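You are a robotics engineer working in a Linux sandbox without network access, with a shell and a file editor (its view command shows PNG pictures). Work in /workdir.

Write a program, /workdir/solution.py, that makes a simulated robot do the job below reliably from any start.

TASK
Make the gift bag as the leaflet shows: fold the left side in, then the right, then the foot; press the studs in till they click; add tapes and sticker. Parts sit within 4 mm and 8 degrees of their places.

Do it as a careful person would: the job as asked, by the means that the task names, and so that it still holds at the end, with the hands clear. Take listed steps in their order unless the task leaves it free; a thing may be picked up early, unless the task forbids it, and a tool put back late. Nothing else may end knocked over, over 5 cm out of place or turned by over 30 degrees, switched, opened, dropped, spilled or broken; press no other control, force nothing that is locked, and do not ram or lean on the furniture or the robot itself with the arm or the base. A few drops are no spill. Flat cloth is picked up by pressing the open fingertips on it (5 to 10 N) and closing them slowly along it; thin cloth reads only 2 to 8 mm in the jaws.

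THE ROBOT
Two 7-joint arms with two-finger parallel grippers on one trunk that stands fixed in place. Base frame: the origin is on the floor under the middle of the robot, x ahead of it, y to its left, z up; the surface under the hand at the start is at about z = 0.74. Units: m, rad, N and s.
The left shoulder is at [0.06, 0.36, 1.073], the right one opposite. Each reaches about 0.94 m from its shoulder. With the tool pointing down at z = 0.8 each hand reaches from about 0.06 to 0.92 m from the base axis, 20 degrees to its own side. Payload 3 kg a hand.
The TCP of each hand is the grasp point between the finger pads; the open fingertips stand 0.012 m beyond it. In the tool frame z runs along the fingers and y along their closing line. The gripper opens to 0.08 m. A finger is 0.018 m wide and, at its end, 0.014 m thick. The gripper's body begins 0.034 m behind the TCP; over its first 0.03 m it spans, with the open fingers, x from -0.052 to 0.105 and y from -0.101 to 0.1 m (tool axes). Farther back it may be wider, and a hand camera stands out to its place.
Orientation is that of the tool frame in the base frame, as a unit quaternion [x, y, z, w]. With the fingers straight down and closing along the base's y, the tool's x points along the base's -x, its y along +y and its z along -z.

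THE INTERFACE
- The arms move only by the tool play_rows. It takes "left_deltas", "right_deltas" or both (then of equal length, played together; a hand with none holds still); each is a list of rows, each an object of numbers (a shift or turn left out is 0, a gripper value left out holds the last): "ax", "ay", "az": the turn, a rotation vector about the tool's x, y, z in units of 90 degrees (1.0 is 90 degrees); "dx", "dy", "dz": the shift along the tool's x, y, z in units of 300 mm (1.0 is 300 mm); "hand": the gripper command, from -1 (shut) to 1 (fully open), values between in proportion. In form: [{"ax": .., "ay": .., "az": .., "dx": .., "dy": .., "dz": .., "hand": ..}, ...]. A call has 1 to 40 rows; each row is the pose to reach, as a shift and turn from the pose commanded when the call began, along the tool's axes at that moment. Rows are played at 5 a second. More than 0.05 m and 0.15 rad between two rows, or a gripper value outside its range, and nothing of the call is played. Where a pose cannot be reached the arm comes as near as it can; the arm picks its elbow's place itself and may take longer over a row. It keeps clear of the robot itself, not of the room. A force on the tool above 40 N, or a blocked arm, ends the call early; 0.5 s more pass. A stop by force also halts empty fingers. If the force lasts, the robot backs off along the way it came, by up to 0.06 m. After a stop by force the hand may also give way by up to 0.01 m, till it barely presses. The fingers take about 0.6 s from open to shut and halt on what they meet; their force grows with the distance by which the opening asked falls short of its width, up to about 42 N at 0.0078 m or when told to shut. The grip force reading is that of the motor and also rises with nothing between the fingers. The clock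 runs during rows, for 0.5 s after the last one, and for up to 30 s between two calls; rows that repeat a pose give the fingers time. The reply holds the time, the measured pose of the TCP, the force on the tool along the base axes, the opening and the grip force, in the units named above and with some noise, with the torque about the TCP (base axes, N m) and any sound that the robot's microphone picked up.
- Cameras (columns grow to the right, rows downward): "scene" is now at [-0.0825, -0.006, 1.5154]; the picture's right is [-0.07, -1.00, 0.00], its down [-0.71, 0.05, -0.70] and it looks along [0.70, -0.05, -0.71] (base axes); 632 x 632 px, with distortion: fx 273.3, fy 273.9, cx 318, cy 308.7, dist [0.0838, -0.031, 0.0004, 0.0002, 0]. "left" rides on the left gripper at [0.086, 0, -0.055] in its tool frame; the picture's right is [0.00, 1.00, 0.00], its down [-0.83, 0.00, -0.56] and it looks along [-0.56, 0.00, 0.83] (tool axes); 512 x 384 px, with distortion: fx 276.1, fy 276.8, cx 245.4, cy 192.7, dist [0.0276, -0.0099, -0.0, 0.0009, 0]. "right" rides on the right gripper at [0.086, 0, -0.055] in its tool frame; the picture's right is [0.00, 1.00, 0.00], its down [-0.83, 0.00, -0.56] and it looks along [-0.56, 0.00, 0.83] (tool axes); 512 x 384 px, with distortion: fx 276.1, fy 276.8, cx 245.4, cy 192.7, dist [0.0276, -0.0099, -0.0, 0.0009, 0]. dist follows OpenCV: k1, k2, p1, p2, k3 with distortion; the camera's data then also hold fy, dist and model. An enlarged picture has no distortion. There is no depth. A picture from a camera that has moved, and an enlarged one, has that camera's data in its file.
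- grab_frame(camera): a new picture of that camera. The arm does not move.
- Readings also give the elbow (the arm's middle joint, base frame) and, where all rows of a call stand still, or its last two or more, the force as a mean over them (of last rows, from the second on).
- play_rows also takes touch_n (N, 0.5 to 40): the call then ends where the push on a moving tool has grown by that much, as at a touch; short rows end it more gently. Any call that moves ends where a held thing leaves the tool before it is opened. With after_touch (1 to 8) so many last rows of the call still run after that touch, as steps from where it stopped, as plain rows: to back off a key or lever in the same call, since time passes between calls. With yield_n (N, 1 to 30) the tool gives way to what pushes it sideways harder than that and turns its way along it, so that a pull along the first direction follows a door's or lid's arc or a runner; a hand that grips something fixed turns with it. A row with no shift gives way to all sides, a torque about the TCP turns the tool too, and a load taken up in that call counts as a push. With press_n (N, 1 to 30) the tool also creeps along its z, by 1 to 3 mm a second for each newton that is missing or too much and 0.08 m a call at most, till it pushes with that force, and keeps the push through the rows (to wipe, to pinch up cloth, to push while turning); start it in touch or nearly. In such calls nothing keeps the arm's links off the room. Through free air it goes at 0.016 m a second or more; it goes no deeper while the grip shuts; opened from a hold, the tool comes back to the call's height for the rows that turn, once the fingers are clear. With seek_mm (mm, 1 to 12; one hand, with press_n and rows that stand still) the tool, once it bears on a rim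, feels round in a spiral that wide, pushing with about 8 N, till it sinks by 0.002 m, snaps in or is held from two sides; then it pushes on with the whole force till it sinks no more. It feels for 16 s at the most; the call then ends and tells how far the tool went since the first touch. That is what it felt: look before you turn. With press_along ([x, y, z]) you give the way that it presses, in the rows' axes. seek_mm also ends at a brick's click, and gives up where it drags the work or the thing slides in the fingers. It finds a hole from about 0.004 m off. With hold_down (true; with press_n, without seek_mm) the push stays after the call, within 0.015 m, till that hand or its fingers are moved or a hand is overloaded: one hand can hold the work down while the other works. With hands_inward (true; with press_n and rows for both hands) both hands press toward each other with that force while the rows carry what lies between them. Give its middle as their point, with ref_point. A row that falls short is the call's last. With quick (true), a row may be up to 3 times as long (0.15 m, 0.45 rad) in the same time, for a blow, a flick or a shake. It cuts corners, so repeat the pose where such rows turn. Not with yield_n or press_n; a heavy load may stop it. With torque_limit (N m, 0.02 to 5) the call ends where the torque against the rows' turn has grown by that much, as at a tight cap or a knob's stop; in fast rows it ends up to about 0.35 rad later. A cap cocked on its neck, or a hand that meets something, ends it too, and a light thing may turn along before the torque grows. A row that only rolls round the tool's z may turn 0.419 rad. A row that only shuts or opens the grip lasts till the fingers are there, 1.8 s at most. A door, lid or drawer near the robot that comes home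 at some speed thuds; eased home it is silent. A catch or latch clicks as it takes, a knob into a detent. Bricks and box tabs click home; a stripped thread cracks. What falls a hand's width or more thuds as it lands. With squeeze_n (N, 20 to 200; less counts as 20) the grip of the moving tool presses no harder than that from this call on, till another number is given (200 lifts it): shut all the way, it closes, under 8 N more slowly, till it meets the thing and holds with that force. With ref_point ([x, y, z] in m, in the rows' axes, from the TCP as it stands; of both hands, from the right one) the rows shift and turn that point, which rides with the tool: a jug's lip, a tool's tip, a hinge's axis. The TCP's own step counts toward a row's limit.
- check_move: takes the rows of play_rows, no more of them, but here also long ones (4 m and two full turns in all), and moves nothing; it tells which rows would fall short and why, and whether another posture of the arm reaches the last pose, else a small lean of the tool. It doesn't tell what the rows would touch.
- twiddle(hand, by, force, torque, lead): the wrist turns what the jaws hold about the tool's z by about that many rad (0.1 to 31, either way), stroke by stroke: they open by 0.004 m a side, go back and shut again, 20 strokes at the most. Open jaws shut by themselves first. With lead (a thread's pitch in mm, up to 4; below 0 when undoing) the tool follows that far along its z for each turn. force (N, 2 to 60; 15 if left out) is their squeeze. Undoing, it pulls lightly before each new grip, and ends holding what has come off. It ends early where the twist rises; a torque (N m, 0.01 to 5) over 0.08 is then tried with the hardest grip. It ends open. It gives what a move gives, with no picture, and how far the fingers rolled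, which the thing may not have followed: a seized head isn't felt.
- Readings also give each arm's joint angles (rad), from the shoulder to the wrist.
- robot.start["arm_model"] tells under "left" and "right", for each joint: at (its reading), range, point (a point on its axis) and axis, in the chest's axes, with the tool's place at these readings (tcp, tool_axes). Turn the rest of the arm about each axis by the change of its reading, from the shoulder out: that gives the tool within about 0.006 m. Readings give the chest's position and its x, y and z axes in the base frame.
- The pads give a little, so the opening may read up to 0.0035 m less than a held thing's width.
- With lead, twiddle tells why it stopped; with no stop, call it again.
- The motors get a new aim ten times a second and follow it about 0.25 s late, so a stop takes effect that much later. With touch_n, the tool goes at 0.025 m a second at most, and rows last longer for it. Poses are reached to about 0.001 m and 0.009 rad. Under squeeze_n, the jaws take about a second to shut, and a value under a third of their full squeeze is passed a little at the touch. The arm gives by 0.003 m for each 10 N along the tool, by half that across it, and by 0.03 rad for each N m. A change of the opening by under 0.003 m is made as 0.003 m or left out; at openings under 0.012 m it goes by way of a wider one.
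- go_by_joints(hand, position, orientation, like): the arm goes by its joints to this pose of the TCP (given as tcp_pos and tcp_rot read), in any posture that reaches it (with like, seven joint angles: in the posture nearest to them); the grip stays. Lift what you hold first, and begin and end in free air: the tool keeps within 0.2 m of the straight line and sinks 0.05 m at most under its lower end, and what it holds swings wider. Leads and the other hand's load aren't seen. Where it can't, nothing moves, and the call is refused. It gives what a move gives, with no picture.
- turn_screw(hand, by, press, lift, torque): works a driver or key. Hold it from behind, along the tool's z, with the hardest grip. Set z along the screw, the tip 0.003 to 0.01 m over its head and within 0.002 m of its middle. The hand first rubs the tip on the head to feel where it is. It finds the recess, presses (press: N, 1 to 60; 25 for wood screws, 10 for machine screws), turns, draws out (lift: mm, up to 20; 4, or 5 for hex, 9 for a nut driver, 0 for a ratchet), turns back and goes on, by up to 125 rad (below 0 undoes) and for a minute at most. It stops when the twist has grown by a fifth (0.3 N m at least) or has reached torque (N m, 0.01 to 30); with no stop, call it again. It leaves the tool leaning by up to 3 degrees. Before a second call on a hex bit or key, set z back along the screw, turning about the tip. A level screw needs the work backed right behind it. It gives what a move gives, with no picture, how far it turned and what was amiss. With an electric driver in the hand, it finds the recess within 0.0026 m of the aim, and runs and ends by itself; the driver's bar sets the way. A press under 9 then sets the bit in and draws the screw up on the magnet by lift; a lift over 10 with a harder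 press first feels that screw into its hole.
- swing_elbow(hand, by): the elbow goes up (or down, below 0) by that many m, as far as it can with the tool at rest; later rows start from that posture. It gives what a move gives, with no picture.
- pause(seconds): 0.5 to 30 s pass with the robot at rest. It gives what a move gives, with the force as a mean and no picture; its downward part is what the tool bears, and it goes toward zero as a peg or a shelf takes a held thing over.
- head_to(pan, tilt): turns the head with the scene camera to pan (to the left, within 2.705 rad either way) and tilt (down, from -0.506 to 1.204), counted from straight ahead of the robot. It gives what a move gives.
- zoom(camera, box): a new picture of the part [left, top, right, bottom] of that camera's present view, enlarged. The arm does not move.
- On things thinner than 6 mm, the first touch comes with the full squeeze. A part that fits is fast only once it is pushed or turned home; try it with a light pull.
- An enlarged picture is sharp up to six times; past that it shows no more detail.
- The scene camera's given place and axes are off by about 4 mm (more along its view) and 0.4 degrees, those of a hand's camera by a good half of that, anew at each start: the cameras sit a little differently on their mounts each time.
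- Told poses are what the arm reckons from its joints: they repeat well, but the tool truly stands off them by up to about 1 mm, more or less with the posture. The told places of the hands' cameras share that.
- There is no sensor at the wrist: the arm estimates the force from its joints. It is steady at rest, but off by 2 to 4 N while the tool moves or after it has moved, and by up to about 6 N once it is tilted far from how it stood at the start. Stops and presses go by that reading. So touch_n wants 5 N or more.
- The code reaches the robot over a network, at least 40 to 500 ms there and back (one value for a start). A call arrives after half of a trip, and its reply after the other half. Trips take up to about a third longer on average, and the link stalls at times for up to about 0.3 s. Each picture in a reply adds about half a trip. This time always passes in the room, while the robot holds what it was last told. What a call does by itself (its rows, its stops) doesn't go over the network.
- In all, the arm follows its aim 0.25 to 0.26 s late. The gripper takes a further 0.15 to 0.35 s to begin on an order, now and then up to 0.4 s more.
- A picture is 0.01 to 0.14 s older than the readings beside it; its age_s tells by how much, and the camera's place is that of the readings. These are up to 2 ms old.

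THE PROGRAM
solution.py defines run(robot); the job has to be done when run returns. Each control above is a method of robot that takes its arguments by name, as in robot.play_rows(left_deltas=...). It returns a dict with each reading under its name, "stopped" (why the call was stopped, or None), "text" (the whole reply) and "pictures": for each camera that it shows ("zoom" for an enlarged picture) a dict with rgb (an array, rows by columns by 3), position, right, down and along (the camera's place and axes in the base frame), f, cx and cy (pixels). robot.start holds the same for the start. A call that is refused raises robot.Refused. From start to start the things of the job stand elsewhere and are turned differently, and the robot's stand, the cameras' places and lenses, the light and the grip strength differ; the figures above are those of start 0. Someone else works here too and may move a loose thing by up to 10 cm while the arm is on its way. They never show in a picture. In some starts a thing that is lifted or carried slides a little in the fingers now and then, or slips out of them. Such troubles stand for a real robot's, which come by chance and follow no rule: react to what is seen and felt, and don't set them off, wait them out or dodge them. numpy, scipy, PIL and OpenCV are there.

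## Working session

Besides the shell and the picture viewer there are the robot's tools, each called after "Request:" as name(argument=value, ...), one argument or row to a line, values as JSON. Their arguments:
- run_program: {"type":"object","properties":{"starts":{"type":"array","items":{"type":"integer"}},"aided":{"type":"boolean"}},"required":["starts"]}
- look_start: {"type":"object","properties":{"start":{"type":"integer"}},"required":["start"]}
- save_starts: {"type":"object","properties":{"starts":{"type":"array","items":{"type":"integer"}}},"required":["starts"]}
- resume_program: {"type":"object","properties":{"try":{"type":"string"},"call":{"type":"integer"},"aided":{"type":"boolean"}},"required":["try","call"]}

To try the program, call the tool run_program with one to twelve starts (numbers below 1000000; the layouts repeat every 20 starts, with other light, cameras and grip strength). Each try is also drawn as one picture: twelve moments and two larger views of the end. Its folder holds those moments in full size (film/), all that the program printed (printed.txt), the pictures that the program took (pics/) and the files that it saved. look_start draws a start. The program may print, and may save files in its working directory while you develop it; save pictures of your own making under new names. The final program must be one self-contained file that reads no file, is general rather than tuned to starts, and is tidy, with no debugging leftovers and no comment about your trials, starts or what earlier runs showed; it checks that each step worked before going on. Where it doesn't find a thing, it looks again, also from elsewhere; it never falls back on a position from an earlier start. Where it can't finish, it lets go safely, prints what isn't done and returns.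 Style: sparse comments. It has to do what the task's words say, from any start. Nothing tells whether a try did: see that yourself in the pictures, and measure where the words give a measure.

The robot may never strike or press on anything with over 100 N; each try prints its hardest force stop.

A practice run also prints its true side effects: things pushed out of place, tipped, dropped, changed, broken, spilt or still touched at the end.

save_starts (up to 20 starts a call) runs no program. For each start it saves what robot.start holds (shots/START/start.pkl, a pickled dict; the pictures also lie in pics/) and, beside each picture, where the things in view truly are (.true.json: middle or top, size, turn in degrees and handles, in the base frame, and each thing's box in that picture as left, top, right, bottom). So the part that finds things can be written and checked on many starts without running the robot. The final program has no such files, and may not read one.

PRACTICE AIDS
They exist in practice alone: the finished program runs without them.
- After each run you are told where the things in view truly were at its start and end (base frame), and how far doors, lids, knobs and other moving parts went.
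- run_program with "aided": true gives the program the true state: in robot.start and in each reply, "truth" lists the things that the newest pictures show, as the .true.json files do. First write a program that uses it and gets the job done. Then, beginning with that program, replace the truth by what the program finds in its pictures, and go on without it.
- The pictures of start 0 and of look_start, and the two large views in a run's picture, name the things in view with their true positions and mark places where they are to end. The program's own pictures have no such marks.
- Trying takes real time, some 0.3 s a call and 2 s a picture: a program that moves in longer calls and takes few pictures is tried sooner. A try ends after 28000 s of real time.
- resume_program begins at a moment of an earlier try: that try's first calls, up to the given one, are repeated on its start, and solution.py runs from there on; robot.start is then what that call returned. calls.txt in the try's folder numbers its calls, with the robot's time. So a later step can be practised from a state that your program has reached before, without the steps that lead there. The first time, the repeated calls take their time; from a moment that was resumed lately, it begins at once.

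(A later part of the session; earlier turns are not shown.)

```bash
cd /workdir && cat src/80_tapes.py; diff -r src /tmp/src_depth8
```

```text
# ---------------------------------------------------------------- the tapes and the sticker

PINCH = (0, 0, 0.016)
# While a strip is laid, its pinched joint goes round its far end: degrees of the strip and of the hand's roll.
LAY_SWEEP = ((64, 28), (55, 24), (46, 12), (32, 8), (21, 10), (11, 12))
BAG_TOP = 0.0033
PEEL_WIDTH, PEEL_ROLL, FIRST_GAP = 0.04, rad(40), 0.013


class BagMaker(StudSetter):
    def label_on_rack(self, label):
        if "tape holder" not in self.fixtures:
            raise Trouble("the tape holder isn't to be seen")
        rack = self.fixtures["tape holder"].pose
        score, pose = find_label(self.overview, label, rack.world((-0.02, 0, RACK_TOP)), azimuth(rack.axes[:, 0]), 0.08, 0.001)
        if score < 0.15:
            raise Trouble(f"no {label[0]} is on the holder")
        return pose

    @staticmethod
    def pinching(label, pose, angle, width):
        """The pose in which the lower pad bears a strip's free end, bent up till it makes that angle with the fingers."""
        tab, axes = label[2] / 3, pointing(azimuth(pose.axes[:, 1]), roll=PEEL_ROLL)
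        shut = placing(PINCH, axes, pose.world((-tab / 2, 0, 0)))
        return shut + axes @ (0, tab * np.sin(rad(angle)) - width / 2, tab * (1 - np.cos(rad(angle))))

    def beneath(self, label, pose):
        """The pose from which the lower pad rises under a strip's free end; any shove along the strip would unstick it."""
        rise = label[2] / 3 * (np.cos(PEEL_ROLL) - np.sin(rad(20))) / np.sin(PEEL_ROLL)
        return self.pinching(label, pose, 20, PEEL_WIDTH) + Z * -(rise + 0.004)

    def lay_poses(self, label, joint, free):
        """The hand's way for a strip whose last `free` metres hang from a joint, a pose in the tool's axes."""
        _, _, length, _, v = label
        return [placing(joint.at, pointing(self.sheet.yaw + np.pi / 2, roll=rad(roll)) @ joint.axes.T,
                        self.sheet.at(length / 2 - 0.99 * free * np.cos(rad(angle)), v, BAG_TOP + 0.99 * free * np.sin(rad(angle))))
                for angle, roll in LAY_SWEEP]

    def pinning(self, label, slack=0.0):
        """The pose and the opening in which the outer finger bears on a strip's far end and the inner one keeps it taut."""
        _, _, length, _, v = label
        width, roll = 2 * length / 3 - 0.0205 + 1.5 * slack, rad(-14)
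        spot = self.sheet.at((width + 0.014) * np.cos(roll) - length / 6 - 0.0055 - slack, v, BAG_TOP)
        return placing((0, -width / 2 - 0.014, TIP), pointing(self.sheet.yaw + np.pi / 2, roll=roll), spot), width

    def label_needs(self, label):
        sheet, poses = self.sheet, self.lay_poses(label, Pose(PINCH, np.eye(3)), 2 * label[2] / 3)
        supports = np.array([sheet.at(u, v) for u in (-0.05, 0.07) for v in (min(label[4], 0.0) - 0.035, 0.09)])
        needs = [[sheet], [(self.right, pose, 0.05) for pose in (poses[0], poses[3], poses[-1], self.pinning(label)[0])], supports]
        if self.right not in self.carrying:
            needs.append(surface(hand_boxes(self.beneath(label, self.label_on_rack(label)), PEEL_WIDTH), 0.02))
        return needs

    def peel(self, label):
        """Pinches the free end of a strip and peels it off the holder."""
        self.survey()
        self.make_room(lambda: self.label_needs(label))
        arm, pose = self.right, self.label_on_rack(label)
        yaw = azimuth(pose.axes[:, 1])
        for view in self.looks(arm, pose.at, 0.2, (yaw, yaw - 1.2), width=PEEL_WIDTH):
            score, pose = find_label(view, label, pose.at, yaw - np.pi / 2, 0.02, 0.0004)
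            if score > 0.2:
                break
        else:
            raise Trouble(f"the {label[0]} isn't where it was")
        under = self.beneath(label, pose)
        outside = under + pose.axes[:, 0] * -0.005
        self.travel(arm, outside + outside.axes[:, 2] * -0.035, PEEL_WIDTH, 0.08)
        arm.move(outside, step=0.012)
        arm.move(under, self.pinching(label, pose, 20, PEEL_WIDTH), step=0.0025)
        widths = np.linspace(PEEL_WIDTH, 2 * label[2] / 3 * np.sin(rad(20)), 9)
        arm.move(*[self.pinching(label, pose, 20, width) for width in widths], width=widths)
        self.carrying.add(arm)
        arm.move(self.pinching(label, pose, 0, 0.0), width=0.0)
        if arm.width > 0.004:
            self.carrying.clear()
            arm.grip(PEEL_WIDTH)
            arm.move(under, outside, outside + outside.axes[:, 2] * -0.035, step=0.005)
            raise Trouble(f"the {label[0]} is wedged between the fingers")
        arm.move(*[arm.aim + pose.axes @ (ahead, 0, rise) for ahead, rise in ((0, 0.008), (0.005, 0.02), (0.01, 0.06))], step=0.005)

    def hanging(self, label):
        """Shows a strip to the other hand's camera over bare table. Gives its first free joint and the length beyond."""
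        arm, length, cloud, axes = self.right, label[2], self.everything(), pointing(roll=rad(-40))

        def showing(backdrop):
            return placing(0.03 * Z, axes, backdrop + axes[:, 1] * 0.22)

        def room(backdrop):
            return min(np.hypot(*(cloud - backdrop)[:, :2].T).min(), depth_in(self.table, backdrop),
                       clearance(hand_boxes(showing(backdrop), 0.0), cloud))

        pose = showing(max(np.array(list(product(np.arange(0.34, 0.59, 0.04), np.arange(-0.36, 0.0, 0.04), [self.table_z]))), key=room))
        self.travel(arm, pose, 0.0, 0.13)
        watching = placing(CAMERA.world(0.33 * Z), pointing(-np.pi / 2, rad(-16)), pose.world(0.03 * Z))
        self.rig.travel({self.left: watching}, cloud, self.table_z + 0.1, {self.left: WIDE})
        view = self.picture("left", square(pose.world(0.03 * Z), 0.04))
        plane = Pose(arm.pose.at, arm.pose.axes[:, [2, 0, 1]])
        view.eye = Pose(plane.local(view.eye.at), plane.axes.T @ view.eye.axes)
        score, strip = view.find(view.foreign * view.strip, [label_corners(label)], X * (PINCH[2] + length / 6), 0.0, 0.02, 0.6, 0.0003)
        if score < 0.15:
            self.carrying.clear()
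            raise Trouble(f"the {label[0]} isn't in the fingers")
        free = 2 * length / 3 if strip.world(X * -length / 6)[0] > TIP - 0.001 else length / 3
        along, across, _ = strip.world(X * (length / 2 - free))
        return Pose((across, 0, along), turn(Y * azimuth(strip.axes[:, 0]))), free

    def landing_miss(self, label):
        """How far along the bag a strip's far end rests from its place; it slides there till it lies flat."""
        _, _, length, width, v = label
        end = np.array([self.sheet.at(length / 2, v + part * width, BAG_TOP) for part in np.linspace(-0.4, 0.35, 11)])
        view = self.picture("right", square(end.mean(0), 0.04))
        return view.edge_miss(view.strip, end, self.sheet.u)

    def lay(self, label):
        """Takes a strip, sets its hanging end down and lays the rest after it."""
        arm = self.right
        if label in self.laid:
            return
        if arm not in self.carrying:
            self.peel(label)
        self.make_room(lambda: self.label_needs(label))
        self.refit(list(self.looks(arm, self.sheet.at(0, -0.01), 0.26, [0.0])))
        poses = self.lay_poses(label, *self.hanging(label))
        self.travel(arm, poses[0] + Z * 0.02, low=0.11)
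        self.confirm_sheet(arm)
        arm.move(*poses[:4], step=0.004)
        for _ in range(3):
            miss = self.landing_miss(label)
            poses = [pose + self.sheet.u * -miss for pose in poses]
            if abs(miss) < 0.001:
                break
            arm.move(poses[3], step=0.003)
        arm.move(*poses[3:], step=0.003)
        self.carrying.clear()
        self.laid.append(label)
        self.let_go(label)

    def let_go(self, label):
        """Opens the jaws a little. Then one finger holds the far end down while the other leaves the glue."""
        arm = self.right
        arm.grip(FIRST_GAP)
        # The glued finger either draws the strip and the bag along, or bends the strip open.
        pose, width = self.pinning(label, np.clip(FIRST_GAP / 2 + self.landing_miss(label), 0.0, FIRST_GAP / 2))
        way = between(arm.aim, [pose], 0.004)
        arm.move(*way, *[pose + Z * -depth for depth in (0.002, 0.004, 0.0055)], width=np.linspace(FIRST_GAP, width, len(way) + 1)[1:])
        arm.move(arm.aim, arm.aim + arm.aim.axes[:, 1] * 0.02, step=0.002, width=width + 0.004 * np.arange(1, 11))
        arm.move(arm.aim + Z * 0.05, step=0.004)

    def label_error(self, label):
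        """A strip's pose on the bag and how far it is from its place (m, rad), or None if it isn't there."""
        for view in self.looks(self.right, self.sheet.at(0, label[4] / 2), 0.26, (0.0, 1.2), width=WIDE):
            sheet, share = find_sheet(view, [self.sheet], 0.06, 0.24)
            place = sheet.at(0, label[4], 0.003)
            score, pose = find_label(view, label, place, sheet.yaw, 0.025, 0.0005)
            if share > 0.45 and score > 0.2:
                self.sheet = sheet
                return pose, apart(pose.at, place), abs(wrap(azimuth(pose.axes[:, 0]) - sheet.yaw))
        return None

    def smooth(self, label):
        """Checks where a strip lies and presses it down all along."""
        arm, found = self.right, self.label_error(label)
        if found is None:
            raise Trouble(f"the {label[0]} isn't on the bag")
        pose, offset, twist = found
        spots = [placing(Z * TIP, pointing(azimuth(pose.axes[:, 1])), pose.world((part * label[2] / 3, 0, 0))) for part in (1, 0, -1)]
        self.travel(arm, spots[0] + Z * 0.03, 0.0)
        arm.move(*[spot + Z * height for spot in spots for height in (0.008, -0.004, -0.004, -0.004, 0.008)], step=0.004)
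        arm.move(arm.aim + Z * 0.05)
        if offset > 0.004 or twist > rad(8):
            self.flaws.append(f"the {label[0]} lies {1000 * offset:.0f} mm and {deg(twist):.0f} degrees off")

    def finish_flap(self, flap):
        for _ in range(3):
            if self.is_folded(flap):
                return
            if flap == LEFT_FLAP and self.sheet.angles[flap] < 1.0:
                self.square_up()
            self.fold(flap)
        if not self.is_folded(flap):
            raise Trouble("the flap springs back")

    def recover(self):
        """Lets go safely and gets both hands clear."""
        for arm in self.rig.arms:
            if arm.aim.at[2] < self.table_z + 0.08:
                arm.lift()
        if self.holds_stud():
            self.set_aside(righting=False)
        self.park(self.rig.arms)

    def attempt(self, name, step, *arguments):
        """Tries a step some times, with a fresh look after each setback. Tells whether it was done."""
        for setbacks in range(6):
            try:
                if setbacks:
                    self.recover()
                    self.survey()
                step(*arguments)
                return True
            except Trouble as trouble:
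                print(f"{name}: {trouble}")
        return False

    def steps(self):
        yield "finding the sheet", self.calibrate
        for flap, name in enumerate(FLAP_NAMES):
            yield f"folding the {name}", self.finish_flap, flap
        for k, place in enumerate(STUD_PLACES):
            yield f"setting stud {k + 1}", self.set_stud, place
        for label, (verb, step) in product(LABELS, (("laying", self.lay), ("smoothing", self.smooth))):
            yield f"{verb} the {label[0]}", step, label
        yield "leaving the bag well on the table", self.make_room, lambda: ([self.sheet], [], self.sheet.points(3, 0.8 * Sheet.PANEL))

    def make(self):
        """Does the steps in their order. Gives what isn't done."""
        steps = list(self.steps())
        while steps and self.attempt(*steps[0]):
            steps.pop(0)
        self.attempt("getting clear", self.recover)
        return self.flaws + [step[0] for step in steps]


def run(robot):
    undone = BagMaker(robot).make()
    print("Not done: " + "; ".join(undone) if undone else "The gift bag is made.")
diff -r src/10_math.py /tmp/src_depth8/10_math.py
2d1
< from contextlib import suppress
diff -r src/35_parts.py /tmp/src_depth8/35_parts.py
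65,68d64
< def stud_share(view, place, patch):
<     return len(patch) / (np.pi * (0.007 * view.scale(place)) ** 2)
< 
< 
74c70
<         if least < stud_share(view, place, patch) < 4:
---
>         if least < len(patch) / (np.pi * (0.007 * view.scale(place)) ** 2) < 4:
diff -r src/50_table.py /tmp/src_depth8/50_table.py
110,113c110,111
<         for place, patch in gold_patches(view, self.table_z + 0.009, least):
<             # An empty socket glints like a small stud.
<             sockets = STUD_PLACES if stud_share(view, place, patch) < 0.35 else self.filled
<             known = self.studs + [self.sheet.at(u, v) for u, v in sockets]
---
>         for place, _ in gold_patches(view, self.table_z + 0.009, least):
>             known = self.studs + [self.sheet.at(u, v) for u, v in self.filled]
diff -r src/55_loose.py /tmp/src_depth8/55_loose.py
6,7c6,7
< # Where the head of an upright stud sits beyond the TCP: as deep in the jaws as the table lets them reach.
< STUD_DEPTH = 0.0045
---
> # Where the head of an upright stud sits beyond the TCP; its underside then stands proud of the fingertips.
> STUD_DEPTH = 0.008
54c54
<         cloud = cloud[(cloud[:, 2] > stud.centre[2] - 0.006) & (np.linalg.norm(cloud - stud.centre, axis=1) < 0.25)]
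---
>         cloud = cloud[(cloud[:, 2] > stud.centre[2] - 0.003) & (np.linalg.norm(cloud - stud.centre, axis=1) < 0.25)]
105c105
<     def release_stud(self, rise=0.05):
---
>     def release_stud(self):
108c108
<         self.picker.lift(Z, rise)
---
>         self.picker.lift()
diff -r src/70_studs.py /tmp/src_depth8/70_studs.py
46d45
<         return view
48,62c47,48
<     def stand_in_socket(self, place):
<         arm = self.picker
<         self.carry(self.stud_pose(place, self.held.centre) + Z * 0.018)
<         self.sight_foot(place)
<         if not self.holds_stud():
<             raise Trouble("the stud slipped out")
<         touch = self.stud_pose(place, self.held.centre)
<         arm.move(touch + Z * 0.014, touch + Z * -0.0005, step=0.002)
<         self.release_stud(0.03)
<         view, head = self.sight_foot(place), self.sheet.at(*place, 0.013)
<         if not any(apart(spot, head) < 0.006 for spot, _ in gold_patches(view, head[2], 0.4)):
<             raise Trouble("the stud doesn't stand in its socket")
< 
<     def push_home(self, place):
<         """Pushes on a stud with shut fingertips, harder by steps. Tells whether it clicked."""
---
>     def push_home(self, touch):
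>         """Pushes harder by steps till it clicks. Tells whether it did."""
64,66c50
<         touch = self.stud_pose(place, Z * (TIP + 0.005))
<         arm.move(touch + Z * 0.018, width=0.0)
<         arm.move(touch + Z * 0.003, step=0.003)
---
>         arm.move(touch + Z * 0.014, touch + Z * 0.003, step=0.003)
68c52
<         with suppress(Trouble):
---
>         try:
72,73c56,58
<         arm.move(touch, step=0.004)
<         arm.lift()
---
>         except Trouble:
>             pass
>         arm.move(touch + Z * -0.001, step=0.004)
79,80c64,68
<         self.stand_in_socket(place)
<         if not self.push_home(place):
---
>         self.carry(self.stud_pose(place, self.held.centre) + Z * 0.018)
>         self.sight_foot(place)
>         if not self.holds_stud():
>             raise Trouble("the stud slipped out")
>         if not self.push_home(self.stud_pose(place, self.held.centre)):
83a72
>         self.release_stud()
```

```bash
cd /workdir && cat dev/hooks.py dev/stat.py; cat lg.sh sm.sh; ls runs | tail -50
```

```text
# ---- dev hooks
np.set_printoptions(precision=1,suppress=True,linewidth=200)
import time as _time
LOG=open('log.txt','w')
def log(*a): print(*a,file=LOG,flush=True)
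_call=Rig.call
def call(self,name,**k):
    r=_call(self,name,**k); self.n=getattr(self,'n',0)+1
    if name in('grab_frame','zoom') and 'truth' in r:
        self.truth=r['truth']
    if 'clock' in r: self.clock=r['clock']
    odd=[l for l in r['text'].splitlines() if l.startswith('heard') or 'short' in l or 'someone' in l.lower()]
    if odd or r.get('stopped'): log('   !',self.n,odd,r.get('stopped'))
    return r
Rig.call=call
def T(job,name): return [t for t in getattr(job.rig,'truth',[]) if t['name']==name]
def sheet_err(job):
    t=T(job,'printed sheet'); s=job.sheet
    if not t or s is None: return ''
    an=[(T(job,'printed sheet %s flap'%n) or [{}])[0].get('now') for n in('left','right','foot')]
    return 'S(%.3f %.3f %.0f) err %s %.1f ang %s true %s'%(*s.centre[:2],deg(s.yaw),(s.centre-t[0]['centre']-Z*0.001)*1e3,deg(wrap(s.yaw-rad(t[0]['yaw']))),deg(s.angles).round(),[re.sub(r'[^0-9.]','',str(a))[:5] for a in an])
import re
def hook(cls,name,after=None,before=None):
    f=getattr(cls,name)
    def g(self,*a,**k):
        rig=getattr(self,'rig',self)
        if before: log('%4d %5.0f >%s'%(getattr(rig,'n',0),getattr(rig,'clock',0),name),before(self,*a))
        r=f(self,*a,**k)
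        if after: log('%4d %5.0f  %s'%(rig.n,getattr(rig,'clock',0),name),after(self,r,*a))
        return r
    setattr(cls,name,g)
def stud_err(job,r,*a):
    t=T(job,'gold press stud'); o='at %s tilt %.0f az %.0f'%(r.centre*1e3,deg(r.tilt),deg(azimuth(r.axis)))
    if t:
        t=min(t,key=lambda t:apart(np.array(t['centre']),r.centre)); o+=' err %s true tilt %s'%((r.centre-0.002*r.axis-t['centre'])*1e3,t['tilt'])
    return o
def lab_err(job,r,label):
    o='' if r is None else 'seen %s %.1f'%(job.sheet.local(r[0].at)[:2]*1e3,deg(r[2]))
    t=T(job,'printed sheet')
    if t:
        s=job.sheet.moved(np.array(t[0]['centre']),rad(t[0]['yaw']))
        o+=' true '+str([(s.local(np.array(q['centre']))*1e3,round(q['yaw']-t[0]['yaw'],1)) for q in T(job,'white tape strip')+T(job,'purple sticker') if apart(np.array(q['centre']),s.at(0,label[4]))<0.03])
    return o
hook(Workplace,'survey',lambda j,r:sheet_err(j)+' studs %s fix %d'%([(p[:2]*1e3).round().astype(int).tolist() for p in j.studs],len(j.fixtures)))
hook(Workplace,'calibrate',lambda j,r:sheet_err(j)+' mounts %s'%{k:(v*1e3).round(2).tolist() for k,v in j.rig.mounts.items()})
hook(Workplace,'refit',lambda j,r,*a:sheet_err(j))
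hook(Workplace,'free_shift',lambda j,r,*a:'%s cost %.3f room %.3f'%(r[0]*1e3,r[1],r[2]))
hook(Workplace,'drag',before=lambda j,s:s*1e3)
hook(Arm,'press',lambda a,r,t,f:'%s want %.0f load %.1f depth %.1f sunk %.1f'%(a.side,f,a.load,(t.at-a.aim.at)[2]*1e3,(t.at-a.pose.at)[2]*1e3))
hook(Folder,'fold',before=lambda j,f:f)
hook(Tidier,'examine',stud_err)
hook(Tidier,'grasp_plan',lambda j,r,s,*a:'yaw %.0f pitch %.0f at %s room %.4f'%(deg(j.picker.yaw(r[0])),deg(np.arcsin(r[0].axes[2,0])),r[0].local(s.centre)*1e3,r[1]))
hook(Tidier,'pick',lambda j,r,s:'%s w %.4f'%(j.picker.side,j.picker.width))
hook(Tidier,'set_aside',lambda j,r,*a:'%s pitch %.0f'%(r*1e3,deg(np.arcsin(j.picker.aim.axes[2,0]))))
hook(StudSetter,'push_home',lambda j,r,t:r)
hook(BagMaker,'peel',lambda j,r,l:'w %.4f'%j.right.width)
hook(BagMaker,'label_error',lab_err)
def dump(j,n):
    if j.sheet is not None:
        L=lambda a:np.asarray(a).tolist()
        st=dict(step=n,call=j.rig.n,mounts={k:L(v) for k,v in j.rig.mounts.items()},tints={k:L(v) for k,v in j.rig.tints.items()},sheet=L(j.sheet.state),table=L(j.table),table_z=float(j.table_z),
            filled=j.filled,studs=[L(s) for s in j.studs],fixtures={k:(L(b.pose.at),L(b.pose.axes),L(b.low),L(b.high)) for k,b in j.fixtures.items()},carrying=[a.side for a in j.carrying],gaze=j.rig.gaze,aims=[(L(a.aim.at),L(a.aim.axes)) for a in j.rig.arms])
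        print(repr(st),file=open('states.txt','a'))
    return n
hook(BagMaker,'attempt',before=lambda j,n,*a:dump(j,n))
hook(BagMaker,'recover',before=lambda j:'')
hook(BagMaker,'landing_miss',lambda j,r,l:'%.1f %s'%(r*1e3,one(j,l,'') if 'one' in globals() else ''))
hook(BagMaker,'hanging',lambda j,r,l:'x %.1f p %.1f skew %.1f free %.0f'%(r[0].at[0]*1e3,r[0].at[2]*1e3-12,deg(np.arcsin(r[0].axes[0,2])),r[1]*1e3))
def inhand(j,*a):
    j.rig.picture(j.picker.side); t=[j.picker.pose.local(np.array(t['centre'])) for t in T(j,'gold press stud')]
    return str(min(t,key=np.linalg.norm)*1e3-j.held.centre*1e3-(0,0,2)) if t and j.held else ''
hook(Tidier,'carry',lambda j,r,*a:inhand(j))
def one(j,label,tag):
    j.rig.picture('right'); t=T(j,'printed sheet')
    if not t: return tag+' no sheet'
    t=t[0]; s=j.sheet.moved(np.array(t['centre']),rad(t['yaw']))
    q=min(T(j,'white tape strip')+T(j,'purple sticker'),key=lambda q:apart(np.array(q['centre']),s.at(0,label[4])))
    return '%s b%s %s %d/%d |'%(tag,(j.sheet.local(s.centre)[:2]*1e3).round().astype(int),(s.local(np.array(q['centre']))*1e3-(0,label[4]*1e3,0)).round().astype(int),q['yaw']-t['yaw'],q['tilt'])
_lg=BagMaker.let_go; _mv=Arm.move
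def lg(s,l):
    out=[]
    def mv(a,*w,**k):
        out.append(one(s,l,'%.0fN'%a.load)); _mv(a,*w,**k)
    Arm.move=mv
    try: _lg(s,l)
    finally: Arm.move=_mv
    log('ST',*out,one(s,l,'up'))
BagMaker.let_go=lg
def st(j,place):
    j.rig.picture(j.picker.side); t=T(j,'printed sheet'); q=T(j,'gold press stud')
    if not t or not q: return '?'
    q=min(q,key=lambda q:apart(np.array(q['centre']),j.sheet.at(*place))); s=j.sheet.moved(np.array(t[0]['centre']),rad(t[0]['yaw']))
    return '%s/%d %.0fN'%((s.local(np.array(q['centre']))*1e3-np.r_[place,0]*1e3).round().astype(int),q['tilt'],j.picker.load)
_ss=StudSetter.stand_in_socket; _rs=Tidier.release_stud
def ss(s,place):
    def rs(s,*a):
        o=st(s,place); _rs(s,*a); log('IN',o,'->',st(s,place))
    Tidier.release_stud=rs
    try: _ss(s,place)
    finally: Tidier.release_stud=_rs
StudSetter.stand_in_socket=ss
#!/bin/sh
# lg.sh TRY [pattern to drop]: compact log
grep -v -E "${2:-press |refit}" /workdir/runs/$1*/log.txt | sed -E "s/ true \['', '', ''\]//; s/ +/ /g; s/ fix 3//" | cut -c1-${3:-190}
#!/bin/sh
# sm.sh TRY: short summary of each start of a try
for d in /workdir/runs/$1*; do echo "== $(basename $d)"; cat $d/printed.txt | tail -${2:-8}; grep -E "!.*(force|short|block|left|thud)|label_err|recover" $d/log.txt | sed -E 's/array//g; s/ +/ /g' | cut -c1-150; done
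110_start17
110_start24
110_start4
110_start44
111_start100
111_start110
111_start111
111_start112
111_start113
111_start115
111_start116
111_start117
111_start118
111_start119
111_start121
111_start83
112_start100
112_start119
112_start121
113_start102
113_start117
113_start119
113_start121
113_start123
113_start125
113_start126
113_start127
113_start128
113_start83
114_start10
114_start11
114_start17
114_start24
114_start31
114_start37
114_start4
114_start44
115_start125
116_start10
116_start100
116_start102
116_start117
116_start119
116_start121
116_start123
116_start127
116_start128
116_start24
116_start37
116_start83
```

```bash
cd /workdir && grep -H -i -E "left the tool|slipped|slid|leaves" runs/11[136]_start*/printed.txt | cut -c1-200; ./sm.sh 116 | cut -c1-220
```

```text
runs/111_start100/printed.txt:folding the left side: the move stopped (stopped in row 3 (left hand): the held thing left the tool; the commanded pose is now the measured one)
runs/111_start117/printed.txt:setting stud 1: the move stopped (stopped in row 4 (left hand): the held thing left the tool; the commanded pose is now the measured one)
runs/111_start119/printed.txt:folding the left side: the move stopped (stopped in row 7 (left hand): the held thing left the tool; the commanded pose is now the measured one)
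runs/111_start121/printed.txt:folding the left side: the move stopped (stopped in row 18 (left hand): the held thing left the tool; the commanded pose is now the measured one)
runs/113_start119/printed.txt:folding the left side: the move stopped (stopped in row 24 (left hand): the held thing left the tool; the commanded pose is now the measured one)
runs/113_start119/printed.txt:setting stud 1: the move stopped (stopped in row 9 (left hand): the held thing left the tool; the commanded pose is now the measured one)
runs/113_start121/printed.txt:folding the left side: the move stopped (stopped in row 18 (left hand): the held thing left the tool; the commanded pose is now the measured one)
runs/113_start127/printed.txt:setting stud 2: the move stopped (stopped in row 6 (left hand): the held thing left the tool; the commanded pose is now the measured one)
runs/113_start83/printed.txt:folding the left side: the move stopped (stopped in row 6 (left hand): the held thing left the tool; the commanded pose is now the measured one)
runs/116_start100/printed.txt:setting stud 1: the move stopped (stopped in row 10 (left hand): the held thing left the tool; the commanded pose is now the measured one)
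runs/116_start102/printed.txt:folding the left side: the move stopped (stopped in row 11 (left hand): the held thing left the tool; the commanded pose is now the measured one)
runs/116_start119/printed.txt:folding the right side: the move stopped (stopped in row 11 (left hand): the held thing left the tool; the commanded pose is now the measured one)
== 116_start10
setting stud 1: the sheet isn't where it was
setting stud 3: no loose stud is to be seen
setting stud 3: no loose stud is to be seen
setting stud 3: no loose stud is to be seen
setting stud 3: no loose stud is to be seen
setting stud 3: no loose stud is to be seen
setting stud 3: no loose stud is to be seen
Not done: setting stud 3; laying the first tape; smoothing the first tape; laying the second tape; smoothing the second tape; laying the sticker; smoothing the sticker; leaving the bag well on the table
 ! 115 ['left hand out of reach, approached as far as the arm can: row 19 (row 19: joint 2, 4 at its end (1 is at the shoulder); short by 0.009 m and 
 ! 116 ['left hand out of reach, approached as far as the arm can: row 4 (row 4: joint 2, 4 at its end (1 is at the shoulder); short by 0.017 m and 0.
 ! 143 ['left hand out of reach, approached as far as the arm can: row 6 (row 6: joint 2, 4 at its end (1 is at the shoulder); short by 0.021 m and 0.
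 ! 144 ['left hand out of reach, approached as far as the arm can: row 2 (row 2: joint 2, 4 at its end (1 is at the shoulder); short by 0.017 m and 0.
 ! 145 ['left hand out of reach, approached as far as the arm can: row 2 (row 2: joint 2, 4 at its end (1 is at the shoulder); short by 0.017 m and 0.
 ! 146 ['left hand out of reach, approached as far as the arm can: row 2 (row 2: joint 2, 4 at its end (1 is at the shoulder); short by 0.017 m and 0.
 146 241 >recover 
 ! 147 ['left hand out of reach, approached as far as the arm can: row 2 (row 2: joint 2, 4 at its end (1 is at the shoulder); short by 0.017 m and 0.
 ! 148 ['left hand out of reach, approached as far as the arm can: row 2 (row 2: joint 2, 4 at its end (1 is at the shoulder); short by 0.019 m and 0.
 ! 149 ['left hand out of reach, approached as far as the arm can: row 2 (row 2: joint 2, 4 at its end (1 is at the shoulder); short by 0.019 m and 0.
 ! 150 ['left hand out of reach, approached as far as the arm can: row 2 (row 2: joint 2, 4 at its end (1 is at the shoulder); short by 0.018 m and 0.
 150 246 >recover 
 ! 151 ['left hand out of reach, approached as far as the arm can: row 2 (row 2: joint 2, 4 at its end (1 is at the shoulder); short by 0.018 m and 0.
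 181 301 >recover 
 296 529 >recover 
 335 626 >recover 
 373 722 >recover 
 411 817 >recover 
 453 917 >recover 
 492 1014 >recover 
== 116_start100
setting stud 1: the stud doesn't stand in its socket
setting stud 1: the move stopped (stopped in row 10 (left hand): the held thing left the tool; the commanded pose is now the measured one)
The gift bag is made.
 191 299 >recover 
 ! 224 [] stopped in row 10 (left hand): the held thing left the tool; the commanded pose is now the measured one
 224 360 >recover 
 464 752 label_error seen [ 1.5 -36. ] 0.0 true [(([ 1., -35., 4.]), 0.0)]
 523 855 label_error seen [ 0. 80.] 1.4 true [(([ 0.2, 80.1, 4. ]), 0.0)]
 561 929 label_error seen [-1. 23.1] 0.0 true [(([-0.8, 23.1, 4. ]), 0.0)]
 581 963 >recover 
== 116_start102
folding the left side: the move stopped (stopped in row 11 (left hand): the held thing left the tool; the commanded pose is now the measured one)
The gift bag is made.
 ! 51 [] stopped in row 11 (left hand): the held thing left the tool; the commanded pose is now the measured one
 51 106 >recover 
 370 682 label_error seen [ -0. -34.5] 2.9 true [(([ -0.2, -34.1, 4. ]), 0.0)]
 414 769 label_error seen [ 0.5 80. ] 1.4 true [(([ 0.2, 81.1, 4. ]), 0.0)]
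 452 849 label_error seen [-0.5 24.5] 1.7 true [(([-0.4, 24. , 4. ]), 0.0)]
 455 862 >recover 
== 116_start117
The gift bag is made.
 268 477 label_error seen [ -1. -35.5] 1.4 true [(([ -1.6, -35. , 6. ]), 0.0)]
 312 556 label_error seen [-0. 79.5] 1.4 true [(([ 0.4, 79. , 5. ]), 0.0)]
 354 633 label_error seen [ 1. 24.] 1.7 true [(([ 1.4, 24. , 4. ]), 0.0)]
 357 646 >recover 
== 116_start119
folding the right side: the move stopped (stopped in row 11 (left hand): the held thing left the tool; the commanded pose is now the measured one)
setting stud 1: the stud doesn't click
setting stud 1: no loose stud is to be seen
setting stud 1: no loose stud is to be seen
setting stud 1: no loose stud is to be seen
setting stud 1: no loose stud is to be seen
setting stud 1: no loose stud is to be seen
Not done: setting stud 1; setting stud 2; setting stud 3; laying the first tape; smoothing the first tape; laying the second tape; smoothing the second tape; laying the sticker; smoothing the sticker; leaving the bag wel
 51 92 >recover 
 ! 107 [] stopped in row 11 (left hand): the held thing left the tool; the commanded pose is now the measured one
 107 187 >recover 
 251 397 >recover 
 303 504 >recover 
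 336 578 >recover 
 370 653 >recover 
 403 727 >recover 
 436 800 >recover 
== 116_start121
setting stud 1: the move stopped (stopped in row 1 (left hand): the force on the tool passed its limit at 50 N (the readings are from after the stop); the commanded pose is now the measured one)
setting stud 1: the move stopped (stopped in row 4 (left hand): the force on the tool passed its limit at 47 N (the readings are from after the stop); the commanded pose is now the measured one)
setting stud 1: the move stopped (stopped in row 5 (left hand): the force on the tool passed its limit at 46 N (the readings are from after the stop); the commanded pose is now the measured one)
setting stud 1: the move stopped (stopped in row 4 (left hand): the force on the tool passed its limit at 45 N (the readings are from after the stop); the commanded pose is now the measured one)
setting stud 1: the move stopped (stopped in row 4 (left hand): the force on the tool passed its limit at 46 N (the readings are from after the stop); the commanded pose is now the measured one)
getting clear: the move stopped (stopped in row 4 (left hand): the force on the tool passed its limit at 48 N (the readings are from after the stop); the commanded pose is now the measured one)
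getting clear: the move stopped (stopped in row 5 (left hand): the force on the tool passed its limit at 47 N (the readings are from after the stop); the commanded pose is now the measured one)
Not done: setting stud 1; setting stud 2; setting stud 3; laying the first tape; smoothing the first tape; laying the second tape; smoothing the second tape; laying the sticker; smoothing the sticker; leaving the bag wel
 207 367 >recover 
 ! 225 [] stopped in row 1 (left hand): the force on the tool passed its limit at 50 N (the readings are from after the stop); the commanded pose is n
 225 407 >recover 
 ! 230 [] stopped in row 4 (left hand): the force on the tool passed its limit at 47 N (the readings are from after the stop); the commanded pose is n
 230 415 >recover 
 ! 235 [] stopped in row 5 (left hand): the force on the tool passed its limit at 46 N (the readings are from after the stop); the commanded pose is n
 235 423 >recover 
 ! 240 [] stopped in row 4 (left hand): the force on the tool passed its limit at 45 N (the readings are from after the stop); the commanded pose is n
 240 430 >recover 
 ! 245 [] stopped in row 4 (left hand): the force on the tool passed its limit at 46 N (the readings are from after the stop); the commanded pose is n
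 245 437 >recover 
 ! 250 [] stopped in row 4 (left hand): the force on the tool passed its limit at 48 N (the readings are from after the stop); the commanded pose is n
 250 445 >recover 
 ! 255 [] stopped in row 5 (left hand): the force on the tool passed its limit at 47 N (the readings are from after the stop); the commanded pose is n
 255 452 >recover 
 276 482 >recover 
== 116_start123
setting stud 1: the stud doesn't stand in its socket
The gift bag is made.
 234 382 >recover 
 411 679 label_error seen [ 0.4 -37. ] 0.0 true [(([ -0.6, -37. , 4. ]), 0.0)]
 449 752 label_error seen [-0.1 78. ] 0.0 true [(([-0.6, 77.2, 5. ]), 0.0)]
 488 826 label_error seen [-0.7 20. ] 0.0 true [(([-0.6, 20.1, 4. ]), 0.0)]
 491 839 >recover 
== 116_start127
The gift bag is made.
 297 577 label_error seen [ -0. -36.5] 1.4 true [(([ -0., -36., 5.]), 0.0)]
 335 664 label_error seen [-0.1 78. ] 1.4 true [(([ 0.1, 79.1, 4. ]), -1.0)]
 373 751 label_error seen [-0.1 21.5] 3.3 true [(([-0.8, 22.1, 4. ]), 0.0)]
 376 765 >recover 
== 116_start128
setting stud 1: the stud isn't to be seen there
setting stud 3: no loose stud is to be seen
setting stud 3: no loose stud is to be seen
setting stud 3: no loose stud is to be seen
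setting stud 3: no loose stud is to be seen
setting stud 3: no loose stud is to be seen
setting stud 3: no loose stud is to be seen
Not done: setting stud 3; laying the first tape; smoothing the first tape; laying the second tape; smoothing the second tape; laying the sticker; smoothing the sticker; leaving the bag well on the table
 272 442 >recover 
 311 515 >recover 
 402 672 >recover 
 435 748 >recover 
 468 824 >recover 
 501 900 >recover 
 534 975 >recover 
 569 1052 >recover 
== 116_start24
The gift bag is made.
 250 412 label_error seen [ -0.5 -35. ] 2.9 true [(([ -0.6, -34. , 6. ]), 1.0)]
 291 491 label_error seen [-1. 80.] 1.4 true [(([-1.6, 81. , 5. ]), 0.0)]
 329 568 label_error seen [-1. 22.6] 3.3 true [(([-0.8, 23.1, 4. ]), -1.0)]
 332 581 >recover 
== 116_start37
folding the left side: the move stopped (stopped in row 2 (left hand): the force on the tool passed its limit at 40 N (the readings are from after the stop); the commanded pose is now the measured one)
The gift bag is made.
 ! 76 [] stopped in row 2 (left hand): the force on the tool passed its limit at 40 N (the readings are from after the stop); the commanded pose is no
 76 177 >recover 
 305 543 label_error seen [ -0.5 -35. ] 2.9 true [(([ -1., -35., 4.]), 0.0)]
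 348 619 label_error seen [ 0. 80.5] 1.4 true [(([-1., 79., 4.]), 0.0)]
 389 695 label_error seen [-0.6 21. ] 0.0 true [(([-1.3, 20.1, 4. ]), -1.0)]
 392 708 >recover 
== 116_start83
folding the right side: the sheet isn't where it was
folding the right side: the sheet isn't where it was
folding the right side: the sheet isn't where it was
folding the right side: the sheet isn't where it was
folding the right side: the sheet isn't where it was
folding the right side: the sheet isn't where it was
Not done: folding the right side; folding the foot; setting stud 1; setting stud 2; setting stud 3; laying the first tape; smoothing the first tape; laying the second tape; smoothing the second tape; laying the sticker; 
 113 210 >recover 
 118 222 >recover 
 123 234 >recover 
 128 246 >recover 
 133 258 >recover 
 138 269 >recover 
```

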